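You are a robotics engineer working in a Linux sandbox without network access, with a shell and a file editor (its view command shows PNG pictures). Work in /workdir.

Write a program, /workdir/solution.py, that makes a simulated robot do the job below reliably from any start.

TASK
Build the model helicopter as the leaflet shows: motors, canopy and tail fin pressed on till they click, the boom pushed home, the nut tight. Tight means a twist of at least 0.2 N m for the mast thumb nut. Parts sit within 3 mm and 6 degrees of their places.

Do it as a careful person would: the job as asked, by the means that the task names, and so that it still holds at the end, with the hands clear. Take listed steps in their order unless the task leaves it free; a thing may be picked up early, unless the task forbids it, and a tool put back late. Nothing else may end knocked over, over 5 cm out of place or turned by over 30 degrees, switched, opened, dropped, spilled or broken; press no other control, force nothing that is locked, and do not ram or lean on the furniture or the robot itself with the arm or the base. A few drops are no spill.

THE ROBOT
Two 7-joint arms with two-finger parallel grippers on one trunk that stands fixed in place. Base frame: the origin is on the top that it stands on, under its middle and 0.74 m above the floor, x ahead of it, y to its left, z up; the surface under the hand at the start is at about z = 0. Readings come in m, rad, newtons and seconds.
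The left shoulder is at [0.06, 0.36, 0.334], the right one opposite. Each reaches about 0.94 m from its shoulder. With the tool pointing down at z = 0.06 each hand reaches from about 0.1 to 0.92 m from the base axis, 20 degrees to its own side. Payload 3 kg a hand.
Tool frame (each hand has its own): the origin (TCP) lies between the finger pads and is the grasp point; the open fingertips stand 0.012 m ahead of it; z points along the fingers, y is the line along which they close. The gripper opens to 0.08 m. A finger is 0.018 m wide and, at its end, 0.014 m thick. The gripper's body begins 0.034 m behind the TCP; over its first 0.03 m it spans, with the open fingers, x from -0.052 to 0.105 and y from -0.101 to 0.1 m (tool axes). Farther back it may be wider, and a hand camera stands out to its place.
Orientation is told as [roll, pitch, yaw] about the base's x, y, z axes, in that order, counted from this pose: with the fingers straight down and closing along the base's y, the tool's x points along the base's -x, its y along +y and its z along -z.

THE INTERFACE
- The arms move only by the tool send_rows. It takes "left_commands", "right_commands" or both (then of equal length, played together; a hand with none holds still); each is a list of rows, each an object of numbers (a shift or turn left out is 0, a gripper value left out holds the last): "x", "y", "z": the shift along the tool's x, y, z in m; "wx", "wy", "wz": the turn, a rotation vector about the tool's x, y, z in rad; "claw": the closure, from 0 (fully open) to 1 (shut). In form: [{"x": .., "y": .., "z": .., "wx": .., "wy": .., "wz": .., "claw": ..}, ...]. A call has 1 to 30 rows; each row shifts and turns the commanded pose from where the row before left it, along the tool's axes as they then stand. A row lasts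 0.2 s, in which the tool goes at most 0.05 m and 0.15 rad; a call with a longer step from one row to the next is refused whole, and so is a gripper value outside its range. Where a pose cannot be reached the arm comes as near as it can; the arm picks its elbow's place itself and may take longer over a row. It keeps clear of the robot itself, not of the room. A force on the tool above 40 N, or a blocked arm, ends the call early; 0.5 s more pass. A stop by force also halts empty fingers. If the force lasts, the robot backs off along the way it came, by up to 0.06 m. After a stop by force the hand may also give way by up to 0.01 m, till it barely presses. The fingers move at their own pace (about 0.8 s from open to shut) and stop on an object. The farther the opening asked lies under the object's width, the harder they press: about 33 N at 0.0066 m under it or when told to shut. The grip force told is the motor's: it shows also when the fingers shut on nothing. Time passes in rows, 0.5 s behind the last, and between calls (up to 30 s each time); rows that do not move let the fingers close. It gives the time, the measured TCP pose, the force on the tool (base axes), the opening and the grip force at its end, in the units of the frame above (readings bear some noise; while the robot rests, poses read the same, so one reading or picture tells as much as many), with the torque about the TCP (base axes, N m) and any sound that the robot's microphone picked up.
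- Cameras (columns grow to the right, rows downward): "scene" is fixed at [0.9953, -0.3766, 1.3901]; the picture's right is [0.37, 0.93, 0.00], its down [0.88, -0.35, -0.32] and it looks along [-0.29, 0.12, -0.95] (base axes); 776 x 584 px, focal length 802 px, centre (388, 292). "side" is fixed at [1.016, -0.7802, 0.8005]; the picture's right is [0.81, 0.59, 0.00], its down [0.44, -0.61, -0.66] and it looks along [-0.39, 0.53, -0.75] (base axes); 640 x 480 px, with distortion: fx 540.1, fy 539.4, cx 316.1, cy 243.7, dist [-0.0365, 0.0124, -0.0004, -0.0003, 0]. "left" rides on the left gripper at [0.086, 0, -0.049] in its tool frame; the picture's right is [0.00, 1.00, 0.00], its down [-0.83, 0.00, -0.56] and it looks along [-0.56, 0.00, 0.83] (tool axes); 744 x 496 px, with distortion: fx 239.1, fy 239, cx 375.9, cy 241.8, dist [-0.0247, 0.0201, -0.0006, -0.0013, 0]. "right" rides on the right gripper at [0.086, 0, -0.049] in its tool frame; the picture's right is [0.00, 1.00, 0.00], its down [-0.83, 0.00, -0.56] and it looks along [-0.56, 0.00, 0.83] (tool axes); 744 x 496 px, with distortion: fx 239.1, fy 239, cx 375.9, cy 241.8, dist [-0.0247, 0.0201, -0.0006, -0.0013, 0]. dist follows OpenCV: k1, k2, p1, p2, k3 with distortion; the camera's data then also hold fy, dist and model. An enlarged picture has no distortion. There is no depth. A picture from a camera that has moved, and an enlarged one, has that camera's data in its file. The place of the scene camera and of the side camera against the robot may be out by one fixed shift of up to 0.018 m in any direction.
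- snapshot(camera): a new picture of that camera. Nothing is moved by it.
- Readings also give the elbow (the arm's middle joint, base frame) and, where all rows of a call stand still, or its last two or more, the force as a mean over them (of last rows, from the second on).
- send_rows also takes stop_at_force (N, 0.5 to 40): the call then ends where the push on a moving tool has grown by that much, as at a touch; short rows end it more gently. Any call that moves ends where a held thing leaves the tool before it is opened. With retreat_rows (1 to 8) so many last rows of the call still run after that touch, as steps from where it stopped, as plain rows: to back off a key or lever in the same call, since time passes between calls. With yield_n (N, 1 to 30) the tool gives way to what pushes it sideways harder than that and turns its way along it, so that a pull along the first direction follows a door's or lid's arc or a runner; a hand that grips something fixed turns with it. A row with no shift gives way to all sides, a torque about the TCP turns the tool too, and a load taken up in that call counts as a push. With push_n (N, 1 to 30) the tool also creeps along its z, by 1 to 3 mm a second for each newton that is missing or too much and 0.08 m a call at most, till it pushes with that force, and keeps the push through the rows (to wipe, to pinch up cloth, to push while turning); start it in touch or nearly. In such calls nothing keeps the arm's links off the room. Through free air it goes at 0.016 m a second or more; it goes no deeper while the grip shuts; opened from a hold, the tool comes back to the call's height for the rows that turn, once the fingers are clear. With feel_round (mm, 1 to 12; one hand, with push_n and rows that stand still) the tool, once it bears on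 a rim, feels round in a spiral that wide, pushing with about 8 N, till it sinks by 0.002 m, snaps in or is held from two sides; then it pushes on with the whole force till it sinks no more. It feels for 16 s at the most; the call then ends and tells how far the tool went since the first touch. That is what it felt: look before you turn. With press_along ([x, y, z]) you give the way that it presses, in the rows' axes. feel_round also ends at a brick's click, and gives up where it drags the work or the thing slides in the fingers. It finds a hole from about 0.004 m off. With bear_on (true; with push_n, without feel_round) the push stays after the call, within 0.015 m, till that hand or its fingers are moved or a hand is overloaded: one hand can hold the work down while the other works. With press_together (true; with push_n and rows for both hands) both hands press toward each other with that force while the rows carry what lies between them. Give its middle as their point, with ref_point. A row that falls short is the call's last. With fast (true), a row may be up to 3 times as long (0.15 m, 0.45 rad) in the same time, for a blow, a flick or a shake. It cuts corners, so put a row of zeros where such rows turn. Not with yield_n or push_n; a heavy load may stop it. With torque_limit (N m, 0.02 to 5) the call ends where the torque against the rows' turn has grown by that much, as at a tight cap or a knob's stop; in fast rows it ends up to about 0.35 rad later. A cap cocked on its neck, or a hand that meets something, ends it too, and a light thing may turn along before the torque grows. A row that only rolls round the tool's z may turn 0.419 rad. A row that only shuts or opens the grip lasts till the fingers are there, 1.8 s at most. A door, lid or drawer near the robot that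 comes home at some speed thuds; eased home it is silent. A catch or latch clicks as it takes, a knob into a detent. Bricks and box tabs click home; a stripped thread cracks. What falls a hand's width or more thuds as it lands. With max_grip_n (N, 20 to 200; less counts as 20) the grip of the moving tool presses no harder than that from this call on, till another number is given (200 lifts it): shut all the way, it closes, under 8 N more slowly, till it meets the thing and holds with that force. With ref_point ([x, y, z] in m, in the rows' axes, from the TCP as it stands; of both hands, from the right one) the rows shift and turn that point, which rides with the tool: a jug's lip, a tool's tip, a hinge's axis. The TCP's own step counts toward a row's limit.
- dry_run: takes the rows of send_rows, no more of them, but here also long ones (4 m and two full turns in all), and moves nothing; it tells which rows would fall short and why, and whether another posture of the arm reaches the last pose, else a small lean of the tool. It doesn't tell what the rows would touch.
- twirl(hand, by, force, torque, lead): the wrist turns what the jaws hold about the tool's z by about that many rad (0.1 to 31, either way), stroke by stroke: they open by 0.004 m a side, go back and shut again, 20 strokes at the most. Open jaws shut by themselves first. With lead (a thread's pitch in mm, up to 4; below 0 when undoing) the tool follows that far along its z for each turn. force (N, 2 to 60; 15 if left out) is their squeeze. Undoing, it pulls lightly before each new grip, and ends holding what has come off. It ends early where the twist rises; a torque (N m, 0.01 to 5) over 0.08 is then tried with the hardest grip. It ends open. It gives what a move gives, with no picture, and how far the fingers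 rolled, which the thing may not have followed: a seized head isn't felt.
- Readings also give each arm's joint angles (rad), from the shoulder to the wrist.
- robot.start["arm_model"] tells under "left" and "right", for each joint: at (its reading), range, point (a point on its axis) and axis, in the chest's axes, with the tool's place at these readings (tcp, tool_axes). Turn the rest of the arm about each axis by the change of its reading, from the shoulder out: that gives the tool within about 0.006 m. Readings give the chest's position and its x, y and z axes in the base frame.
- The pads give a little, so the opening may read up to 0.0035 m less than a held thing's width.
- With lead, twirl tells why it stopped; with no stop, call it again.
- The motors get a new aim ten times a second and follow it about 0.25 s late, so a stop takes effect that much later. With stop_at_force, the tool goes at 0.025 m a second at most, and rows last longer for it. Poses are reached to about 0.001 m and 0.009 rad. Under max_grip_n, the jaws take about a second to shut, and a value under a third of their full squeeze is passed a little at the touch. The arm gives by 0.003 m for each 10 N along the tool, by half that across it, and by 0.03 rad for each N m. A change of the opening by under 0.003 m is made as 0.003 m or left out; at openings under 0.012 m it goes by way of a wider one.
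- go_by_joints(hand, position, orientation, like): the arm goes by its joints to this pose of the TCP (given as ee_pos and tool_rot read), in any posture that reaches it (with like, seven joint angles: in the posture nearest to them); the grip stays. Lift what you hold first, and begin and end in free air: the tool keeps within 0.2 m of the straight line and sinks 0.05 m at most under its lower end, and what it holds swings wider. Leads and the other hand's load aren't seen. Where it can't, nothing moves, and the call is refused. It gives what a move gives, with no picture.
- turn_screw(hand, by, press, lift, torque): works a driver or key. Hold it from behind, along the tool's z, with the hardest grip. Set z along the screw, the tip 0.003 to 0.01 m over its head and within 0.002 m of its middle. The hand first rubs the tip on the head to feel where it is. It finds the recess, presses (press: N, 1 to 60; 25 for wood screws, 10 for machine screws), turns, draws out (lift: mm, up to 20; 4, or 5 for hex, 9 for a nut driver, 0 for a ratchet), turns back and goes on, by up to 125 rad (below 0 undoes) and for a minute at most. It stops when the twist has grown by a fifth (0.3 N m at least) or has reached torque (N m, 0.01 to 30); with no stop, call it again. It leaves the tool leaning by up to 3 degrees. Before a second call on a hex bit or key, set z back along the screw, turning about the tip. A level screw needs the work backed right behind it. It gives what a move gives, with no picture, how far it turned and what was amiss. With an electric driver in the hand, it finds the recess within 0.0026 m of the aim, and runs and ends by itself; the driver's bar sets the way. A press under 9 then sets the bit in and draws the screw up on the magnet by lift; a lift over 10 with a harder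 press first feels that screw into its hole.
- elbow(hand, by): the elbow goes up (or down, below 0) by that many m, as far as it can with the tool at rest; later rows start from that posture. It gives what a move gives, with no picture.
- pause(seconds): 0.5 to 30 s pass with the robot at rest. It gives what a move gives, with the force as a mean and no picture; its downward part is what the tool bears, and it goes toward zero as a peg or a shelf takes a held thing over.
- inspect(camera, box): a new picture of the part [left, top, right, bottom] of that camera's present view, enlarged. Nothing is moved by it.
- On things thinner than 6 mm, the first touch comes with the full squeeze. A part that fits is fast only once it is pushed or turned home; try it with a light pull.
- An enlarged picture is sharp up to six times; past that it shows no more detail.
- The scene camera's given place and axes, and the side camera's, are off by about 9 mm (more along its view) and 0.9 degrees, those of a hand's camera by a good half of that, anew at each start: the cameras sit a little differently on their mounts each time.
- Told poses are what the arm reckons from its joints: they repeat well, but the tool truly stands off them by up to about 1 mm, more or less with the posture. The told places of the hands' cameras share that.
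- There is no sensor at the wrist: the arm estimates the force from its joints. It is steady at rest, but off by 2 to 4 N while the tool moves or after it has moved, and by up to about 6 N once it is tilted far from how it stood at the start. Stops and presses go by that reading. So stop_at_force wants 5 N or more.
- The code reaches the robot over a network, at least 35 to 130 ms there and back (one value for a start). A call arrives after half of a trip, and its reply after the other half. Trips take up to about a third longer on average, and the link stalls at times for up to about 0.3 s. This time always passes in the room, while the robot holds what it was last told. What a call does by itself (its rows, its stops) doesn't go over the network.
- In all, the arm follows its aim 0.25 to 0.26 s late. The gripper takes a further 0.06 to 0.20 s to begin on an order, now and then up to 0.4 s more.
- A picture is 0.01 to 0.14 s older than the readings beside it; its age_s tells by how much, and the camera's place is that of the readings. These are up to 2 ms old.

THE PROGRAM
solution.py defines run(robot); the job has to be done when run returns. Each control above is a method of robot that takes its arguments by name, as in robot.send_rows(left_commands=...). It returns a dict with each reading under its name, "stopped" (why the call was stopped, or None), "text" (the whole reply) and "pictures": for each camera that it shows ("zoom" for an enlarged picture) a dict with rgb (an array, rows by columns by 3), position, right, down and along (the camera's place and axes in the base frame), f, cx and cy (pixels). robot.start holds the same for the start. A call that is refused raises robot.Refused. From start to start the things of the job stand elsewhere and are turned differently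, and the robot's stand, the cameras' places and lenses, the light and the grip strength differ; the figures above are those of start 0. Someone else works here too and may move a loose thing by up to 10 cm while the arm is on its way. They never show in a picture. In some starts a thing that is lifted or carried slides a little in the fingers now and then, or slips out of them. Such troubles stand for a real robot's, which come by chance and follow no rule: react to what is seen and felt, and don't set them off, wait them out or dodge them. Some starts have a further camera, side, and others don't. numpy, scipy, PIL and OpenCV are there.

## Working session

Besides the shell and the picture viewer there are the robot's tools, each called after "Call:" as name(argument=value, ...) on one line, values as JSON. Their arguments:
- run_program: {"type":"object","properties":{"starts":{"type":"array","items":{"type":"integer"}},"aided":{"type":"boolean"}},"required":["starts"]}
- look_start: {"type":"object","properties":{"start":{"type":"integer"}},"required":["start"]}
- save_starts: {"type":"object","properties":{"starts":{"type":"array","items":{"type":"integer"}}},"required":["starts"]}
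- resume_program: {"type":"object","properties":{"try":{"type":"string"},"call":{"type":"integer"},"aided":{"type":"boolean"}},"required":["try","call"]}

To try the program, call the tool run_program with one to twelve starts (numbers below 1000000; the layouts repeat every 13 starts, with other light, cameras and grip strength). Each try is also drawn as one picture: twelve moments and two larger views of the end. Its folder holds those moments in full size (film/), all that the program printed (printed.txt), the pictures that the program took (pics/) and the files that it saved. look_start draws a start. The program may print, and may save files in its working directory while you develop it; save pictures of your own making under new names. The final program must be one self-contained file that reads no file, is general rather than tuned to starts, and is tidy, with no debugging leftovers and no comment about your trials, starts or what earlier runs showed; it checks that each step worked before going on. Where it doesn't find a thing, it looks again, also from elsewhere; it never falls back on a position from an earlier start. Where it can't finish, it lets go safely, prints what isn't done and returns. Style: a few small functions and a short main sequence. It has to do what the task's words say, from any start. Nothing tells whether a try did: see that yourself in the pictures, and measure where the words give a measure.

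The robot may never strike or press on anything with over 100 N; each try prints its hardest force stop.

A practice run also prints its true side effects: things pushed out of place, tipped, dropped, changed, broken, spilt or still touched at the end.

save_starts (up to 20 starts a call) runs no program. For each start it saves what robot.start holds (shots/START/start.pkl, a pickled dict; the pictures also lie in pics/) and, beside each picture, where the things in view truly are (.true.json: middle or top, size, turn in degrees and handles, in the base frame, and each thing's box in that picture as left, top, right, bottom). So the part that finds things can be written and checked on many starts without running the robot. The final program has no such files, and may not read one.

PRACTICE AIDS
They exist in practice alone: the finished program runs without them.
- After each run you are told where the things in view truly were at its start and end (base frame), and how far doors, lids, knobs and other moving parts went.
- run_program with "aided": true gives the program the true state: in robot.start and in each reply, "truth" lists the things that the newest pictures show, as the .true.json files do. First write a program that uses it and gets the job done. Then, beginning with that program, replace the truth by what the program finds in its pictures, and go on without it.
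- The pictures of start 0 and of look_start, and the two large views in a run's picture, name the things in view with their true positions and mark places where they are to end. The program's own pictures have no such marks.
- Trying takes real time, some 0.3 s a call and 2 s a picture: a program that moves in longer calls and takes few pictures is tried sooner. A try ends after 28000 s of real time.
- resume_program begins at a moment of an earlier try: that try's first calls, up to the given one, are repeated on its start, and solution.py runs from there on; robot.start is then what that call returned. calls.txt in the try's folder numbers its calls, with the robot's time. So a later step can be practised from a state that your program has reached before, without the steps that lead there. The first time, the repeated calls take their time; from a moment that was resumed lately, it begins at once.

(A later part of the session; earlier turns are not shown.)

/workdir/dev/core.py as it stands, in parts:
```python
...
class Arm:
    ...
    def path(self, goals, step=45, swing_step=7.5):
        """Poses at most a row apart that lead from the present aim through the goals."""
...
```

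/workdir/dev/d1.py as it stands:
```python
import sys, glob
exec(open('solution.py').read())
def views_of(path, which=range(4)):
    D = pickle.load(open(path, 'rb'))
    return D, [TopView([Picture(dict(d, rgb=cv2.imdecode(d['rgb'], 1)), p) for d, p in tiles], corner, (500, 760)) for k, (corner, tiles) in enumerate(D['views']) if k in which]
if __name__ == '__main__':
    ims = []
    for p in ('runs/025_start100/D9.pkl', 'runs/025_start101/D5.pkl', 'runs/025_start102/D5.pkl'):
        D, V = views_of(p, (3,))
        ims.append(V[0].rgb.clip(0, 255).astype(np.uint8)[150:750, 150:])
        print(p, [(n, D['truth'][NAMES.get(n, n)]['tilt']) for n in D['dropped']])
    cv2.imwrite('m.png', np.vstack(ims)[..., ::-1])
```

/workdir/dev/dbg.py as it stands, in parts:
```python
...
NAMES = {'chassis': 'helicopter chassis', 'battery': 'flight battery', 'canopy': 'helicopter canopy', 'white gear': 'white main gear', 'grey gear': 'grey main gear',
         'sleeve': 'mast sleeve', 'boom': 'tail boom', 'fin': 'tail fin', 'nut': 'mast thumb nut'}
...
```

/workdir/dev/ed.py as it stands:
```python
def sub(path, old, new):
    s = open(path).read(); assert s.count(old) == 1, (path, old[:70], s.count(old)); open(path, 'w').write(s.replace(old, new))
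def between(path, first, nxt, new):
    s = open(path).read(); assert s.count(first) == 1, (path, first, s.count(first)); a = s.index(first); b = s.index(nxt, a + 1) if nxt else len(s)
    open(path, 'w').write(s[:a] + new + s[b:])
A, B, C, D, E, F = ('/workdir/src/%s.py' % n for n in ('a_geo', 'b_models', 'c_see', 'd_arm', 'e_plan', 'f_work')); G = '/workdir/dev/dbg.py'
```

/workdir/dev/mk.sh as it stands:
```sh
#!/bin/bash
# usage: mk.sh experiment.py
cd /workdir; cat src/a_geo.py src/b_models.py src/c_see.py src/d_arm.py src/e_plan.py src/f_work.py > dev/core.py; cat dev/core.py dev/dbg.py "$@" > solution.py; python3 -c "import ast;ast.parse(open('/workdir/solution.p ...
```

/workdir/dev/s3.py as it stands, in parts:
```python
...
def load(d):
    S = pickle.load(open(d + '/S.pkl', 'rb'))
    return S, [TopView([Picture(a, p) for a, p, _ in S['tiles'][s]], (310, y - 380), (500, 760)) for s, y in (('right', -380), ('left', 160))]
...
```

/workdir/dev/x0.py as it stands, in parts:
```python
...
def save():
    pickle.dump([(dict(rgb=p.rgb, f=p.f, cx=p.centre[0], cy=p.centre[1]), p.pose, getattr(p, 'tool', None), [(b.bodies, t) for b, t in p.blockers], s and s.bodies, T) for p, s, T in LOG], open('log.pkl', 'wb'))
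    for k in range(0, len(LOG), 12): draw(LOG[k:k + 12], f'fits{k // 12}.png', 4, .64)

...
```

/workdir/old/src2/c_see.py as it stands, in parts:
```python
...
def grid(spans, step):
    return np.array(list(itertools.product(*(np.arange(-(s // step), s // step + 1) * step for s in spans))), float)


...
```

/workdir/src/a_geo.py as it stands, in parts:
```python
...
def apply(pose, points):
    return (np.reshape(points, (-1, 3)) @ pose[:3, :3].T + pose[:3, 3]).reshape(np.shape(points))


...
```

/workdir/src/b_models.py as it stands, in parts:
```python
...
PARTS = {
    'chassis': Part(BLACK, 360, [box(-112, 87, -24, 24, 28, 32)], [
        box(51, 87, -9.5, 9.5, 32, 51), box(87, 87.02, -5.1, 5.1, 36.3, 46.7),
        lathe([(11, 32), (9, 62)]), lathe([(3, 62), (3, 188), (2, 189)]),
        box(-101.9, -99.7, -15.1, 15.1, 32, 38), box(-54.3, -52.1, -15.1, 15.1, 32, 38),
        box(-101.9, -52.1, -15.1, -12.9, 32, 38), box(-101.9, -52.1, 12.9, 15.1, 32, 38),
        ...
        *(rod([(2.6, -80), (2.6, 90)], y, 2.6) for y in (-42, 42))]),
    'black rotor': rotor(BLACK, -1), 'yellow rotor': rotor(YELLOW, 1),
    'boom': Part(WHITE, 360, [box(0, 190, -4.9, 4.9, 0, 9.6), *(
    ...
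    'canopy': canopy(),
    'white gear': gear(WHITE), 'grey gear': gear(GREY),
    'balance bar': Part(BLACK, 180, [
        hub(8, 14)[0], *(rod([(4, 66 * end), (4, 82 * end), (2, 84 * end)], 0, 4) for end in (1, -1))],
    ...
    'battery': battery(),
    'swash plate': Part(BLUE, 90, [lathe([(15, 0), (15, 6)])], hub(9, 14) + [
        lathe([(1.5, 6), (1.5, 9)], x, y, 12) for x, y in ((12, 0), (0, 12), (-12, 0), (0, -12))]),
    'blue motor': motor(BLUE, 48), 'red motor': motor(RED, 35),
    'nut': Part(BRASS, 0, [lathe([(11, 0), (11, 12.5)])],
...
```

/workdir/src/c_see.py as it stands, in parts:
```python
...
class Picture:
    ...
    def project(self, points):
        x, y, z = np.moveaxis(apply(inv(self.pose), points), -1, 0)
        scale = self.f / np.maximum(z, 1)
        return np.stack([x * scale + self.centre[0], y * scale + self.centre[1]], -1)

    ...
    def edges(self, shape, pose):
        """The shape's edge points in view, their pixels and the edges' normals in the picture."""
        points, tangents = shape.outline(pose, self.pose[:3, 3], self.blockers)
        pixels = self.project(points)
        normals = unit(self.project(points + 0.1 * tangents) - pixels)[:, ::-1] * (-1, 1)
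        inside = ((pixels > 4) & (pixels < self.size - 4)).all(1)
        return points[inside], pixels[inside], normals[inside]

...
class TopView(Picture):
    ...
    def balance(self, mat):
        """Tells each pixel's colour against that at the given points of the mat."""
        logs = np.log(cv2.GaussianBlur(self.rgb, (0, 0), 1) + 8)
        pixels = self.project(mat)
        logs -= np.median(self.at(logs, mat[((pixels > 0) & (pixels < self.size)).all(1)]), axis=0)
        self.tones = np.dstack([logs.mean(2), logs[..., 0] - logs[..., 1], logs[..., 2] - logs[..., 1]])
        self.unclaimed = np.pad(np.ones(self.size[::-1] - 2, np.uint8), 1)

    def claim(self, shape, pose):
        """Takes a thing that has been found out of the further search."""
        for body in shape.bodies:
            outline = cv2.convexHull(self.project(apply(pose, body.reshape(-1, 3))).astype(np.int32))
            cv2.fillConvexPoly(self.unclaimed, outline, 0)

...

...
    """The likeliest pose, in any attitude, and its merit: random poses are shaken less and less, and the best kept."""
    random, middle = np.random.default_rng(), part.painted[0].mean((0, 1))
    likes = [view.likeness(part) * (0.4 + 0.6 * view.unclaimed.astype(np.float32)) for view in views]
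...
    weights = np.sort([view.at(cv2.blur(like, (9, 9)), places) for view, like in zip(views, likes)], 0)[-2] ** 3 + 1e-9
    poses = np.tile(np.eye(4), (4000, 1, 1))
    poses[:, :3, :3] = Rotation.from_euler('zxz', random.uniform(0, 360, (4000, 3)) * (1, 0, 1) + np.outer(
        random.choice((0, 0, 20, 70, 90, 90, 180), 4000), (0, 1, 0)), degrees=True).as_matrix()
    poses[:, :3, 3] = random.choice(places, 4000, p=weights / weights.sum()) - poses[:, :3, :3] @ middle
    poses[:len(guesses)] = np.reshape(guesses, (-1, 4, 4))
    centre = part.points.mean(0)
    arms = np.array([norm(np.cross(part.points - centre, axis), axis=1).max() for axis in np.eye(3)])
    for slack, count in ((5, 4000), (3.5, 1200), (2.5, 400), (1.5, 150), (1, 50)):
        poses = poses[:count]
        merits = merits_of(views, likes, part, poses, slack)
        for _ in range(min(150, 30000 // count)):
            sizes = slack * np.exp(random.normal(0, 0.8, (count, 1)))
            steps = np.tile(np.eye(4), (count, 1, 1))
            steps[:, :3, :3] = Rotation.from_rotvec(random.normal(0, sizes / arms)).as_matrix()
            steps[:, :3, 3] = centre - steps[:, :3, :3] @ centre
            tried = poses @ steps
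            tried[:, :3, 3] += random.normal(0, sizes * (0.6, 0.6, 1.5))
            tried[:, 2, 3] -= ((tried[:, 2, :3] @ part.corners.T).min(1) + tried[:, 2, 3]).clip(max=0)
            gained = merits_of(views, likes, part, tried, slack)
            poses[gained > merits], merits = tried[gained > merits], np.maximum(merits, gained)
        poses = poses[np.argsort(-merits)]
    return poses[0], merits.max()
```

```bash
cd /workdir && tail -5 src/c_see.py && cat > dev/d2.py <<'E'
import sys
argv = sys.argv[1:]
exec(open('dev/d1.py').read().split("if __name__")[0])
say = lambda *a: None
SETS = {'100/D2': ['white gear', 'grey gear', 'swash plate'], '100/D5': ['boom', 'black rotor'], '100/D8': ['yellow rotor', 'fin', 'sleeve', 'balance bar'],
        '101/D2': ['boom', 'fin', 'black rotor'], '101/D5': ['yellow rotor', 'nut', 'sleeve', 'balance bar'], '102/D2': ['red motor', 'blue motor', 'battery'], '102/D5': ['canopy', 'white gear', 'grey gear']}
items = []
import os
for arg in argv or SETS:
    key, _, only = arg.partition(':')
    D, V = views_of(f'runs/025_start{key}.pkl'); st = D['state']
    known = {**st['loose'], **{n: st['loose']['chassis'] @ s for n, s in st['fitted'].items()}}
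    for n in D['dropped']:
        f = f'/tmp/known_{key[:3]}_{n}.npy'
        if os.path.exists(f): known[n] = np.load(f)
    for v in V: v.balance(apply(st['board'], grid((150, 400, 0), 10)))
    for name in SETS[key]:
        if only and only not in name: continue
        for v in V:
            v.unclaimed = np.pad(np.ones(v.size[::-1] - 2, np.uint8), 1)
            for n, T in known.items():
                if n != name: v.claim(PARTS[n], T)
        t = time.time(); part = PARTS[name]
        pose, merit = find_fallen(V, part, st['board'], [])
        tr = D['truth'][NAMES.get(name, name)]; c = apply(pose, (part.corners.min(0) + part.corners.max(0)) / 2)
        err = (c - 1000 * np.array(tr['centre']))
        if norm(err) < 9: np.save(f'/tmp/known_{key[:3]}_{name}.npy', pose)
        print(key, name.ljust(13), '%.0fs merit %.2f' % (time.time() - t, merit), 'err', err.round(), 'tilt %.0f true' % np.degrees(np.arccos(pose[2, 2].clip(-1, 1))), tr['tilt'], 'z', tr['centre'][2], flush=True)
        v = min(V, key=lambda v: norm(v.project(c) / v.size - .5)); im = v.rgb.clip(0, 255).astype(np.uint8).copy()
        for u in v.edges(part, pose)[1] - .5: cv2.circle(im, (int(u[0] * 16), int(u[1] * 16)), 6, (255, 0, 255), -1, cv2.LINE_AA, 4)
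        u = v.project(c).astype(int); im = np.pad(im, ((150, 150), (150, 150), (0, 0)))[u[1]:u[1] + 300, u[0]:u[0] + 300].copy()
        cv2.putText(im, f'{key} {name}', (3, 14), 0, .5, (255, 255, 0), 1); items.append(im)
items += [items[0] * 0] * (-len(items) % 5)
cv2.imwrite(os.environ.get('OUT', 'm.png'), np.vstack([np.hstack(items[i:i + 5]) for i in range(0, len(items), 5)])[..., ::-1])
E
cat > /tmp/e.py <<'E'
exec(open('/workdir/dev/ed.py').read())
sub(C, "def find_fallen(views, part, guesses):", "def find_fallen(views, part, board, guesses):")
sub(C, "    places = random.uniform((330, -700, 0), (800, 480, 110), (400000, 3))\n", "    places = apply(board, random.uniform((-165, -460, 0), (220, 460, 100), (400000, 3)))\n")
E
python3 /tmp/e.py; dev/mk.sh; OMP_NUM_THREADS=1 OPENBLAS_NUM_THREADS=1 python3 dev/d2.py 100/D2:white 100/D5:boom 102/D5:white 101/D5:bar 100/D8:sleeve 2>&1 | tail
```

```text
            tried[:, 2, 3] -= ((tried[:, 2, :3] @ part.corners.T).min(1) + tried[:, 2, 3]).clip(max=0)
            gained = merits_of(views, likes, part, tried, slack)
            poses[gained > merits], merits = tried[gained > merits], np.maximum(merits, gained)
        poses = poses[np.argsort(-merits)]
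    return poses[0], merits.max()
100/D2 white gear    10s merit 0.48 err [-0. -1. -1.] tilt 156 true 155 z 0.019
100/D5 boom          14s merit 0.57 err [-1. -1.  1.] tilt 179 true 177 z 0.014
102/D5 white gear    10s merit 0.48 err [-1.  1.  1.] tilt 180 true 180 z 0.016
101/D5 balance bar   8s merit 0.43 err [128. -50. -25.] tilt 71 true 159 z 0.04
100/D8 sleeve        8s merit 0.58 err [36. 84. -2.] tilt 71 true 90 z 0.016
```

View /workdir/m.png

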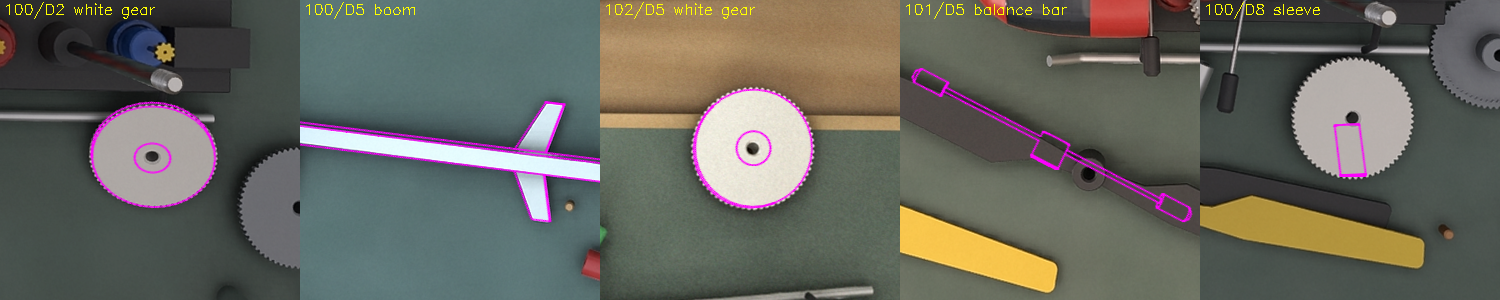

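```bash
cd /workdir && wc -l src/*.py dev/dbg.py && cat src/a_geo.py src/b_models.py
```

```text
  129 src/a_geo.py
  146 src/b_models.py
  236 src/c_see.py
  212 src/d_arm.py
  180 src/e_plan.py
  299 src/f_work.py
  101 dev/dbg.py
 1303 total
"""Builds the model helicopter. Lengths are in mm, angles in degrees, forces in N."""
import contextlib
import functools
import itertools
import re
from typing import NamedTuple

import cv2
import numpy as np
from numpy.linalg import inv, norm
from scipy.spatial import cKDTree
from scipy.spatial.transform import Rotation


class Trouble(Exception):
    """A step did not work."""


# ---------------------------------------------------------------- geometry

def frame(place=(0, 0, 0), turn=(0, 0, 0)):
    """Pose from a place and a rotation vector."""
    pose = np.eye(4)
    pose[:3, :3] = Rotation.from_rotvec(turn, degrees=True).as_matrix()
    pose[:3, 3] = place
    return pose


def level(x=0.0, y=0.0, z=0.0, yaw=0.0):
    return frame((x, y, z), (0, 0, yaw))


def turn_of(pose):
    return Rotation.from_matrix(pose[:3, :3]).as_rotvec(degrees=True)


def yaw_of(pose):
    return np.degrees(np.arctan2(pose[1, 0], pose[0, 0]))


def apply(pose, points):
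    return (np.reshape(points, (-1, 3)) @ pose[:3, :3].T + pose[:3, 3]).reshape(np.shape(points))


def unit(vectors):
    return vectors / (norm(vectors, axis=-1, keepdims=True) + 1e-12)


def grid(spans, step):
    return np.array(list(itertools.product(*(np.arange(-(s // step), s // step + 1) * step for s in spans))), float)


def batches(values):
    return np.array_split(values, len(values) // 500 + 1)


def lathe(profile, x=0, y=0, sides=32):
    """Upright body of revolution from (radius, height) pairs."""
    a = np.arange(sides) * 2 * np.pi / sides
    return np.array([np.c_[x + r * np.cos(a), y + r * np.sin(a), np.full(sides, z)] for r, z in profile])


def rod(profile, y=0, z=0):
    """Body of revolution along x from (radius, x) pairs."""
    return lathe(profile, y, z, 12)[..., [2, 0, 1]]


def disc(radius, z, x=0):
    return lathe([(radius, z), (radius, z + 0.02)], x)


def prism(outline, low, high, axis=2):
    return np.array([np.insert(np.array(outline, float), axis, end, axis=1) for end in (low, high)])


def box(x0, x1, y0, y1, z0, z1):
    return prism([(x0, y0), (x1, y0), (x1, y1), (x0, y1)], z0, z1)


class Shape:
    """A union of convex bodies, each a stack of outlines, with points on its edges within reach of its origin."""

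    def __init__(self, bodies, step=1.0, reach=np.inf):
        self.bodies, self.hulls, edges = bodies, [], []
        for corner in bodies:
            ahead, sides = np.roll(corner, -1, 1), corner.shape[1]
            caps = np.repeat(unit(np.cross(corner, ahead).sum(1))[:, None], sides, 1)
            walls = unit(np.cross(ahead[1:] - corner[:-1], corner[1:] - ahead[:-1]))
            normal = np.concatenate([caps[:1], walls, caps[-1:]])
            outward = np.concatenate([corner[:1], corner]) - corner.mean((0, 1))
            normal *= np.sign((outward * normal).sum(-1, keepdims=True))
            edges += [np.stack([corner, ahead, normal[:-1], normal[1:]], 2),
                      np.stack([corner[:-1], corner[1:], normal[1:-1], np.roll(normal[1:-1], 1, 1)], 2)]
            planes = normal.reshape(-1, 3)[sides - 1:1 - sides]
            self.hulls.append((planes, (corner.reshape(-1, 3) @ planes.T).max(0)))
        edges = np.concatenate([e.reshape(-1, 4, 3) for e in edges])
        counts = np.ceil((norm(edges[:, 1] - edges[:, 0], axis=1) - 0.1) / step).clip(0).astype(int)
        share = np.concatenate([(np.arange(n) + 0.5) / n for n in counts if n])[:, None]
        edges = np.repeat(edges, counts, 0)
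        points = edges[:, 0] * (1 - share) + edges[:, 1] * share
        self.points, edges = (values[norm(points, axis=1) < reach] for values in (points, edges))
        self.tangents, self.faces = unit(edges[:, 1] - edges[:, 0]), edges[:, 2:]
        self.sharp = (self.faces[:, 0] * self.faces[:, 1]).sum(1) < 0.8
        self.corners = np.concatenate([body.reshape(-1, 3) for body in bodies])
        self.radius = norm(self.points, axis=1).max()

    def lowest(self, pose):
        return apply(pose, self.corners)[:, 2].min()

    def distance(self, points):
        """How far the nearest of the points stays away."""
        return min((points @ planes.T - offsets).max(1).min() for planes, offsets in self.hulls)

    def hides(self, points, eye):
        hidden = np.zeros(len(points), bool)
        for planes, offsets in self.hulls:
            rate = (eye - points) @ planes.T
            cross = (offsets - 0.1 - points @ planes.T) / np.where(rate == 0, 1e-9, rate)
            hidden |= np.where(rate < 0, cross, 0).max(1) < np.where(rate >= 0, cross, 1).min(1).clip(max=1)
        return hidden

    def outline(self, pose, eye, others=()):
        """Points and tangents of the edges that show from the eye, with other (shape, pose) in the way."""
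        facing = ((apply(inv(pose), eye) - self.points)[:, None] * self.faces).sum(2) > 0
        shown = np.flatnonzero((facing[:, 0] != facing[:, 1]) | (self.sharp & facing[:, 0]))
        for shape, at in [(self, pose), *others]:
            shown = shown[~shape.hides(apply(inv(at) @ pose, self.points[shown]), apply(inv(at), eye))]
        return apply(pose, self.points[shown]), self.tangents[shown] @ pose[:3, :3].T


# ---------------------------------------------------------------- the hand and the kit

CAMERA = frame((86, 0, -49)) @ frame(turn=(0, -34.23, 0)) @ level(yaw=90)


def fingers(opening):
    def section(x, y0, y1, z):
        return [(-x, y0, z), (x, y0, z), (x, y1, z), (-x, y1, z)]
    pad = [(-8.7, -5.7), (8.7, -5.7), (8.7, 9.7), (5.95, 11.86), (-5.95, 11.86), (-8.7, 9.7)]
    root = [(11.64, -33), (11.64, -24), (12.64, -23), (16.5, -23), (17.54, -24), (17.54, -33)]
    bodies = [prism(pad, 0, 9.53, 1), prism(pad, 9.53, 14.44, 1), prism(root, -10.41, 10.41, 0),
              np.array([section(8.7, 8.19, 15.74, -5.7), section(10.41, 17.54, 25.34, -22.68)]),
              box(-10.41, 10.41, 17.54, 25.33, -33, -22.68)]
    return [(body + (0, opening / 2, 0)) * (1, side, 1) for body in bodies for side in (1, -1)]


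HAND = [box(-20, 20, -101, 101, -60, -34), box(-32, 32, -103, 103, -100, -60), box(-53, -30, -16, 16, -81, -46),
        prism([(92.7, -50.5), (107.9, -71), (89.1, -83), (74.2, -63.9)], -12.5, 12.5, 1),
        prism([(78, -69.6), (82, -78), (30.7, -98), (27, -90)], -6, 6, 1),
        lathe([(46, -150), (46, -100)], sides=12), lathe([(90, -300), (135, -230), (135, -180), (70, -125)], sides=12)]


# Colours against the mat's, as logarithms of brightness, red over green and blue over green.
BLACK, GREY, WHITE, GREEN = (-0.38, 0.11, 0.1), (0.29, 0.1, 0.1), (0.77, 0.12, 0.07), (0.14, -0.42, -0.31)
RED, BLUE, YELLOW, BRASS = (-0.3, 0.95, 0.02), (-0.05, -0.35, 0.6), (0.43, 0.27, -0.8), (-0.06, 0.36, -0.85)


class Part(Shape):
    """A shape with a colour on some of its bodies; it looks the same again after a turn by period (0 if round)."""

    def __init__(self, colour, period, painted, plain=(), rests=0):
        super().__init__([*painted, *plain])
        self.colour, self.period, self.painted, self.rests = np.array(colour), period, painted, rests


def hub(radius, height):
    return [lathe([(radius, 0), (radius, height - 0.5), (radius - 0.5, height)]), disc(3.3, height)]


def gear(colour):
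    return Part(colour, 0, [lathe([(31, 0), (31, 4)])], hub(9, 14))


def motor(colour, top):
    return Part(colour, 0, [lathe([(9, 13.7), (9, 27.2), (8.2, 28)])],
                [lathe([(9, 0), (9, 13.7)]), lathe([(4.2, top - 7), (4.2, top)])])


def rotor(colour, hand):
    pieces = ([(9, 4.6), (30, 5.4), (30, -7), (9, -4.6)],
              [(30, 5.4), (50, 15), (143, 9), (148, -4), (145, -7), (52, -9.4), (30, -7)])
    blades = [prism(np.array(piece) * (end, end * hand), 0.5, 3) for piece in pieces for end in (1, -1)]
    return Part(colour, 180, blades, hub(9, 16))


def canopy():
    a = np.radians(np.linspace(0, 180, 19))
    across, up = np.sign(np.cos(a)) * np.abs(np.cos(a)) ** 0.57, np.abs(np.sin(a)) ** 0.57
    sections = zip((0, 12, 24, 38, 52, 64, 74, 84), (24, 24.5, 24.5, 24, 23, 20.6, 15.7, 2.5),
                   (41.5, 42.6, 42, 39, 33, 28, 20, 4))
    shell = np.array([np.c_[np.full(19, -x), width * across, height * up] for x, width, height in sections])
    under = 0.97 * shell + 0.03 * shell.mean((0, 1))
    return Part(RED, 360, [under[:3], under[5:]], [shell])


def battery():
    a = np.radians(np.arange(15, 180, 30))
    ball = apply(level(yaw=15), lathe(2.1 * np.c_[np.sin(a), -np.cos(a)], sides=12))
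    return Part(GREEN, 180, [ball + np.sign(ball) * (20, 10, 8) + (0, 0, 10)])


PARTS = {
    'chassis': Part(BLACK, 360, [box(-112, 87, -24, 24, 28, 32)], [
        box(51, 87, -9.5, 9.5, 32, 51), box(87, 87.02, -5.1, 5.1, 36.3, 46.7),
        lathe([(11, 32), (9, 62)]), lathe([(3, 62), (3, 188), (2, 189)]),
        box(-101.9, -99.7, -15.1, 15.1, 32, 38), box(-54.3, -52.1, -15.1, 15.1, 32, 38),
        box(-101.9, -52.1, -15.1, -12.9, 32, 38), box(-101.9, -52.1, 12.9, 15.1, 32, 38),
        *(lathe([(12.5, 32), (12.5, 44)], x) for x in (-36, 36)), *(disc(10.5, 44, x) for x in (-36, 36)),
        *(rod([(2.6, -80), (2.6, 90)], y, 2.6) for y in (-42, 42))]),
    'black rotor': rotor(BLACK, -1), 'yellow rotor': rotor(YELLOW, 1),
    'boom': Part(WHITE, 360, [box(0, 190, -4.9, 4.9, 0, 9.6), *(
        prism([(127, 0), (145, 0), (153, 32 * end), (143, 32 * end)], 9.6, 11.6) for end in (1, -1))],
        [lathe([(2.5, 9.6), (2.5, 17), (1.5, 18)], 180)], rests=12),
    'canopy': canopy(),
    'white gear': gear(WHITE), 'grey gear': gear(GREY),
    'balance bar': Part(BLACK, 180, [
        hub(8, 14)[0], *(rod([(4, 66 * end), (4, 82 * end), (2, 84 * end)], 0, 4) for end in (1, -1))],
        [disc(3.3, 14), rod([(1.2, -66), (1.2, 66)], 0, 4)]),
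    'battery': battery(),
    'swash plate': Part(BLUE, 90, [lathe([(15, 0), (15, 6)])], hub(9, 14) + [
        lathe([(1.5, 6), (1.5, 9)], x, y, 12) for x, y in ((12, 0), (0, 12), (-12, 0), (0, -12))]),
    'blue motor': motor(BLUE, 48), 'red motor': motor(RED, 35),
    'nut': Part(BRASS, 0, [lathe([(11, 0), (11, 12.5)])],
                [lathe([(9.8, 12.5), (9.2, 15.1), (7.5, 17.3), (4.9, 19), (1.7, 19.9)])]),
    'fin': Part(RED, 360, [lathe([(7, 0), (7, 11)]), prism([(-7, 11), (8.5, 11), (19, 42), (8, 42)], -1.8, 1.8, 1)]),
    'sleeve': Part(WHITE, 0, [disc(6, 26)], hub(6.5, 26)),
}
MAT, DOWN = 9, np.array((0, 0, -1))
BOARD = Shape([box(-165 + rim, 165 - rim, -420 + rim, 420 - rim, 0, 0.02) for rim in (0, 8)], 4)

ANY, LENGTHWISE = tuple(range(0, 360, 15)), tuple(a + b for a in (0, 180) for b in range(-60, 61, 15))


class Step(NamedTuple):
    """How a part is held, and where it goes in the chassis frame (x toward the tail, z up the mast)."""
    name: str
    seat: np.ndarray
    depth: float                # from the first touch to the seat
    hold: tuple                 # the grasp point, in the part's frame
    leans: tuple = (42,)
    headings: tuple = ANY       # of the hand against the part
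    way: tuple = (0, 0, -1)     # in which the part goes on
    slack: float = 3.5          # how far short of its seat it may stop when it has gone on properly
    press: tuple = ()           # the tool's place and opening for pressing it home
    clicks: bool = False
    steady: 'Step' = None       # what the other hand holds meanwhile


def on_mast(name, height, hold, yaw=0, **more):
    return Step(name, level(z=height, yaw=yaw), 189 - height, (0, 0, hold), **more)


BOOM = level(55, 0, 36.7) @ frame(turn=(0, 0.7, 0))
NOSE, TAIL = Step('canopy', None, 0, (-24, 0, 22), (42,), (0,)), Step('fin', None, 0, (0, 0, 14.5), (0,), (0,))
STEPS = [
    Step('red motor', level(-36, 0, 32), 12, (0, 0, 27.5), (20, 30), press=((0, 0, 46), 10.5), clicks=True),
    Step('blue motor', level(36, 0, 32), 12, (0, 0, 27.5), (20, 30), press=((0, 0, 46), 10.5), clicks=True),
    Step('battery', level(-77, 0, 32), 6, (0, 0, 21), (30, 45), (0, 180), slack=3),
    Step('canopy', level(-50.7, 0, 32), 20, (-26, 0, 22), (15, 30), (0, 180), slack=4.5,
         press=((-16, 0, 60), 0), clicks=True),
    on_mast('white gear', 62, 19.7), on_mast('grey gear', 76, 19.7), on_mast('swash plate', 89.7, 15),
    Step('boom', BOOM, 32, (100, 0, 5), (0, 15), (0, 180), (-1, 0, 0), 20, ((204, 0, 11), 0), steady=NOSE),
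    Step('fin', BOOM @ level(180, 0, 9.6), 8, (0, 0, 14.5), (0, 15), (0, 180), slack=3,
         press=((0, 0, 25.5), 7.5), clicks=True, steady=NOSE),
    on_mast('black rotor', 103.5, 19, headings=LENGTHWISE), on_mast('sleeve', 119.4, 22),
    on_mast('yellow rotor', 145.3, 19, headings=LENGTHWISE),
    on_mast('balance bar', 161.2, 20, 90, headings=LENGTHWISE),
    on_mast('nut', 177, 13.5, leans=(0,), slack=8.5, steady=TAIL),
]


def width_of(name, grip):
    """The part's width between the pads, with the tool at the given pose against it."""
    x, y, z = apply(inv(grip), PARTS[name].points).T
    return np.ptp(y[(np.abs(x) < 8) & (np.abs(y) < 40) & (z > -6) & (z < 11)])
```

```bash
cd /workdir && cat src/c_see.py
```

```text
# ---------------------------------------------------------------- pictures

class Picture:
    """An undistorted picture from a camera at a known pose, with the things that block its view."""

    def __init__(self, data, pose, blockers=()):
        self.rgb, self.f, self.centre = data['rgb'], data['f'], np.array([data['cx'], data['cy']])
        self.pose, self.blockers = pose, list(blockers)
        self.size = np.array(self.rgb.shape[1::-1])
        self.smooth = cv2.GaussianBlur(np.sqrt(self.rgb.astype(np.float32) + 10), (0, 0), 0.8)

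    def project(self, points):
        x, y, z = np.moveaxis(apply(inv(self.pose), points), -1, 0)
        scale = self.f / np.maximum(z, 1)
        return np.stack([x * scale + self.centre[0], y * scale + self.centre[1]], -1)

    def at(self, image, points, *layer):
        column, row = np.moveaxis(self.project(points), -1, 0).astype(int)
        return image[(row.clip(0, self.size[1] - 1), column.clip(0, self.size[0] - 1), *layer)]

    def sample(self, image, pixels):
        return cv2.remap(image, (pixels - 0.5).astype(np.float32), None, cv2.INTER_CUBIC,
                         borderMode=cv2.BORDER_REPLICATE)

    def edges(self, shape, pose):
        """The shape's edge points in view, their pixels and the edges' normals in the picture."""
        points, tangents = shape.outline(pose, self.pose[:3, 3], self.blockers)
        pixels = self.project(points)
        normals = unit(self.project(points + 0.1 * tangents) - pixels)[:, ::-1] * (-1, 1)
        inside = ((pixels > 4) & (pixels < self.size - 4)).all(1)
        return points[inside], pixels[inside], normals[inside]

    def misses(self, pixels, normals, reach):
        """How far along each normal the likeliest edge lies, in pixels; NaN where there is none."""
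        steps = np.arange(-reach - 2, reach + 2.1, 0.5)
        line = pixels[:, None] + steps[:, None] * normals[:, None]
        profile = sum(self.sample(self.smooth, line + k * normals[:, None, ::-1] * (-1, 1)) for k in (-1.5, 0, 1.5))
        slope, steps = norm(profile[:, 4:] - profile[:, :-4], axis=2) / 3, steps[3:-3]
        before, here, after = slope[:, :-2], slope[:, 1:-1], slope[:, 2:]
        merit = (here >= before) * (here > after) * (here > 0.35) * np.sqrt(here) * np.exp(-(steps / reach) ** 2)
        found = steps + 0.25 * (before - after) / np.minimum(before - 2 * here + after, -1e-6)
        return np.where(merit.max(1) > 0, found[np.arange(len(found)), merit.argmax(1)], np.nan)

    def agreement(self, shape, pose, shifts, slack):
        """For each shift of the pose, the share of the shape's edges that the picture shows within the slack."""
        points, _, normals = self.edges(shape, pose)
        if not len(points):
            return np.zeros(len(shifts))
        some = slice(None, None, len(points) // 200 + 1)
        sector = np.round(np.arctan2(normals[some, 1], normals[some, 0]) / np.pi * 8).astype(int) % 8
        radius = max(1, slack * self.f / apply(inv(self.pose), points)[:, 2].mean())
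        nearness = np.exp(-0.5 * (np.arange(256) / radius) ** 2)
        return np.concatenate([nearness[self.at(self.edge_distances, points[some] + few[:, None], sector)].mean(1)
                               for few in batches(shifts)])

    def edge_distances(self):
        """The distance to the nearest edge, for each pixel and each of eight directions."""
        dx, dy = (cv2.Sobel(self.smooth, cv2.CV_32F, *order, scale=0.25) for order in ((1, 0), (0, 1)))
        xx, xy, yy = (dx * dx).sum(2), (dx * dy).sum(2), (dy * dy).sum(2)
        strength, angle = np.sqrt(xx + yy), np.arctan2(2 * xy, xx - yy)
        edge = (strength > 0.5) & (strength > 1.2 * cv2.blur(strength, (5, 5)))
        blank = ((~edge | (np.cos(angle - k * np.pi / 4) < 0.75)).astype(np.uint8) for k in range(8))
        return np.dstack([cv2.convertScaleAbs(cv2.distanceTransform(mask, cv2.DIST_L2, 3).clip(0, 255)) for mask in blank])


def search(views, pose, spans, step):
    """The pose nearby whose edges the (picture, shape) views show best, and how well, from 0 to 1.

    The six spans are shifts along the pose's axes and turns about them, told as ways of the shape's rim.
    """
    shifts = grid(spans[:3], step) @ pose[:3, :3].T
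    poses = [pose @ frame(turn=np.degrees(way / views[0][1].radius)) for way in grid(spans[3:], step)]
    scores = np.array([np.mean([picture.agreement(shape, turned, shifts, 0.7 * step) for picture, shape in views], 0)
                       for turned in poses])
    turn, shift = np.unravel_index(scores.argmax(), scores.shape)
    return frame(shifts[shift]) @ poses[turn], scores.max()


def refine(views, pose, expected, doubt):
    """Fits a pose to the edges in the views; doubt is how far each of its six values may stray from the expected.

    Returns the pose and the share of the edges that were found.
    """
    outlines = [(picture, *picture.edges(shape, pose)[::2]) for picture, shape in views]
    outlines = [(picture, apply(inv(pose), points), normals) for picture, points, normals in outlines if len(points)]
    if not outlines:
        return pose, 0.0
    for reach in (8, 6, 4, 3, 2, 2):
        slopes, misses = [], []
        for picture, points, normals in outlines:
            pixels, seen = picture.project(apply(pose, points)), inv(picture.pose) @ pose
            across = np.c_[normals * picture.f, -(normals * (pixels - picture.centre)).sum(1)]
            pull = across / apply(seen, points)[:, 2:] @ seen[:3, :3]
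            slopes.append(np.c_[pull, np.radians(np.cross(points, pull))])
            misses.append(picture.misses(pixels, normals, reach))
        misses = np.concatenate(misses)
        slope, miss = np.concatenate(slopes)[np.isfinite(misses)], misses[np.isfinite(misses)]
        back, trust, step = inv(pose) @ expected, 1 / np.square(doubt), np.zeros(6)
        for _ in range(8):
            weighted = slope.T * 0.2 / (1 + ((miss - slope @ step) / (0.25 * reach)) ** 2)
            step = np.linalg.solve(weighted @ slope + np.diag(trust),
                                   weighted @ miss + trust * np.r_[back[:3, 3], turn_of(back)])
        pose = pose @ frame(step[:3], step[3:])
    return pose, np.sum(np.abs(miss) < 1.2) / len(misses)


def match(views, expected, spans, doubt, step=2.0):
    """Searches coarsely, then finely, and fits."""
    pose, _ = search(views, expected, spans, step)
    pose, _ = search(views, pose, np.minimum(spans, step), step / 3)
    return refine(views, pose, expected, doubt)


class TopView(Picture):
    """Pictures from one place, joined into one that shows an area of the table from straight above."""

    def __init__(self, tiles, corner, size, scale=0.55):
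        eye, (rows, columns) = tiles[0].pose[:3, 3], np.int32(np.divide(size, scale))
        corners = np.float32([(0, 0), (columns, 0), (columns, rows), (0, rows)])
        ground = np.c_[corners[:, ::-1] * scale + corner, [MAT] * 4]
        rgb = np.zeros((rows, columns, 3), np.float32)
        for tile in tiles:
            warp = cv2.getPerspectiveTransform(np.float32(tile.project(ground) - 0.5), corners - 0.5)
            colours = cv2.warpPerspective(tile.rgb, warp, (columns, rows), None, cv2.INTER_CUBIC, cv2.BORDER_REPLICATE)
            inside = cv2.warpPerspective(np.pad(np.ones(tile.size[::-1] - 4, np.uint8), 2), warp, (columns, rows)) > 0
            both = inside & rgb.any(2)
            gain = np.median(rgb[both] / (colours[both] + 0.5), axis=0) if both.any() else 1
            rgb[inside] = (colours[inside] + np.float32(0.5)) * np.float32(gain)
        cy, cx = (eye[:2] - corner) / scale
        super().__init__(dict(rgb=rgb, f=(eye[2] - MAT) / scale, cx=cx, cy=cy), level(*eye, 90) @ frame(turn=(180, 0, 0)))

    def balance(self, mat):
        """Tells each pixel's colour against that at the given points of the mat."""
        logs = np.log(cv2.GaussianBlur(self.rgb, (0, 0), 1) + 8)
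        pixels = self.project(mat)
        logs -= np.median(self.at(logs, mat[((pixels > 0) & (pixels < self.size)).all(1)]), axis=0)
        self.tones = np.dstack([logs.mean(2), logs[..., 0] - logs[..., 1], logs[..., 2] - logs[..., 1]])
        self.unclaimed = np.pad(np.ones(self.size[::-1] - 2, np.uint8), 1)

    def claim(self, shape, pose):
        """Takes a thing that has been found out of the further search."""
        for body in shape.bodies:
            outline = cv2.convexHull(self.project(apply(pose, body.reshape(-1, 3))).astype(np.int32))
            cv2.fillConvexPoly(self.unclaimed, outline, 0)

    def likeness(self, part):
        """How much each pixel has the part's colour, from 0 to 1."""
        spread = 0.04 + 0.3 * norm(part.colour[1:])
        return np.exp(-0.5 * np.square((self.tones - np.float32(part.colour)) / np.float32((0.33, spread, spread))).sum(2))

    def candidates(self, part, rest, places):
        """The few poses at which the part's colour best fills its outline, each with that merit."""
        like = self.likeness(part) * self.unclaimed
        paint = Shape([apply(rest, body) for body in part.painted])
        some = np.random.default_rng(0).choice(len(paint.points), 60)
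        points, outward = paint.points[some], unit(paint.faces[some].sum(1) * (1, 1, 0))
        places = places[self.at(cv2.dilate(like, np.ones((75, 75), np.uint8)), places + points.mean(0) * (0, 0, 1)) > 0.5]
        yaws = np.linspace(0, part.period, int(np.radians(part.period) * part.radius / 6) + 1, endpoint=False)
        merits = np.zeros((len(yaws), len(places)))
        for merit, yaw in zip(merits, yaws):
            for offset, weight in ((-2, 1), (5, -0.5)):
                samples = apply(level(yaw=yaw), points - points.mean(0) + offset * outward) + points.mean(0) * (0, 0, 1)
                merit += weight * np.concatenate([self.at(like, few[:, None] + samples).mean(1) for few in batches(places)])
        for _ in range(6 if len(places) else 0):
            turn, place = np.unravel_index(merits.argmax(), merits.shape)
            yield level(*places[place], yaws[turn]) @ frame(points.mean(0) * (-1, -1, 0)) @ rest, merits.max()
            merits[np.ix_(np.cos(np.radians(yaws - yaws[turn])) > 0.7, norm(places - places[place], axis=1) < 12)] = -1


def find(views, part, places, last_seen=None):
    """The likeliest pose of a part that stands at one of the places, and its merit from 0 to 1."""
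    def climb(view, pose, filled):
        for span, step in ((8, 2), (4.5, 1.5), (1, 1)):
            pose, agreed = search([(view, part)], pose, (span, span, 0, 0, 0, span * bool(part.period)), step)
        return agreed * filled ** 0.5, pose

    found = [(0, None)] + [climb(view, last_seen, 0.6) for view in views if last_seen is not None]
    if max(merit for merit, _ in found) < 0.45:
        for view in views:
            options = view.candidates(part, level(z=part.rests if last_seen is None else 0), places)
            found += [climb(view, *option) for option in options if option[1] > 0.15]
    return max(found, key=lambda option: option[0])[::-1]


def merits_of(views, likes, part, poses, slack):
    """For each of many poses, how well the views that cover it show the part's colour and its edges."""
    some = np.random.default_rng(0).choice(len(part.points), 400)
    paint = np.concatenate([0.7 * body.reshape(-1, 3) + 0.3 * body.mean((0, 1)) for body in part.painted])
    paint = np.random.default_rng(0).choice(paint, 40)
    turns, places = poses[:, :3, :3].transpose(0, 2, 1), poses[:, None, :3, 3]
    points, paint, tangents = part.points[some] @ turns + places, paint @ turns + places, part.tangents[some] @ turns
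    total, covering = 0, 0
    for view, like in zip(views, likes):
        sight = (turns @ (view.pose[:3, 3] - places).transpose(0, 2, 1))[..., 0]
        front, back = (sight @ part.faces[some, side].T > 0 for side in (0, 1))
        which, edge = np.nonzero((front != back) | (part.sharp[some] & front))
        shown = points[which, edge]
        along = view.project(shown + tangents[which, edge]) - view.project(shown)
        sector = np.round(np.arctan2(along[:, 1], along[:, 0]) / np.pi * 8 + 4).astype(int) % 8
        nearness = np.exp(-0.5 * (view.at(view.edge_distances, shown, sector) / (slack / 0.55)) ** 2)
        agreed = np.bincount(which, nearness, len(poses)) / (np.bincount(which, None, len(poses)) + 3)
        inside = (np.abs(view.project(paint.mean(1)) / view.size - 0.5) < 0.48).all(1)
        total, covering = total + inside * agreed * view.at(like, paint).mean(1) ** 0.5, covering + inside
    return total / np.maximum(covering, 2)


def find_fallen(views, part, board, guesses):
    """The likeliest pose, in any attitude, and its merit: random poses are shaken less and less, and the best kept."""
    random, middle = np.random.default_rng(), part.painted[0].mean((0, 1))
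    likes = [view.likeness(part) * (0.4 + 0.6 * view.unclaimed.astype(np.float32)) for view in views]
    places = apply(board, random.uniform((-165, -460, 0), (220, 460, 100), (400000, 3)))
    weights = np.sort([view.at(cv2.blur(like, (9, 9)), places) for view, like in zip(views, likes)], 0)[-2] ** 3 + 1e-9
    poses = np.tile(np.eye(4), (4000, 1, 1))
    poses[:, :3, :3] = Rotation.from_euler('zxz', random.uniform(0, 360, (4000, 3)) * (1, 0, 1) + np.outer(
        random.choice((0, 0, 20, 70, 90, 90, 180), 4000), (0, 1, 0)), degrees=True).as_matrix()
    poses[:, :3, 3] = random.choice(places, 4000, p=weights / weights.sum()) - poses[:, :3, :3] @ middle
    poses[:len(guesses)] = np.reshape(guesses, (-1, 4, 4))
    centre = part.points.mean(0)
    arms = np.array([norm(np.cross(part.points - centre, axis), axis=1).max() for axis in np.eye(3)])
    for slack, count in ((5, 4000), (3.5, 1200), (2.5, 400), (1.5, 150), (1, 50)):
        poses = poses[:count]
        merits = merits_of(views, likes, part, poses, slack)
        for _ in range(min(150, 30000 // count)):
            sizes = slack * np.exp(random.normal(0, 0.8, (count, 1)))
            steps = np.tile(np.eye(4), (count, 1, 1))
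            steps[:, :3, :3] = Rotation.from_rotvec(random.normal(0, sizes / arms)).as_matrix()
            steps[:, :3, 3] = centre - steps[:, :3, :3] @ centre
            tried = poses @ steps
            tried[:, :3, 3] += random.normal(0, sizes * (0.6, 0.6, 1.5))
            tried[:, 2, 3] -= ((tried[:, 2, :3] @ part.corners.T).min(1) + tried[:, 2, 3]).clip(max=0)
            gained = merits_of(views, likes, part, tried, slack)
            poses[gained > merits], merits = tried[gained > merits], np.maximum(merits, gained)
        poses = poses[np.argsort(-merits)]
    return poses[0], merits.max()
```

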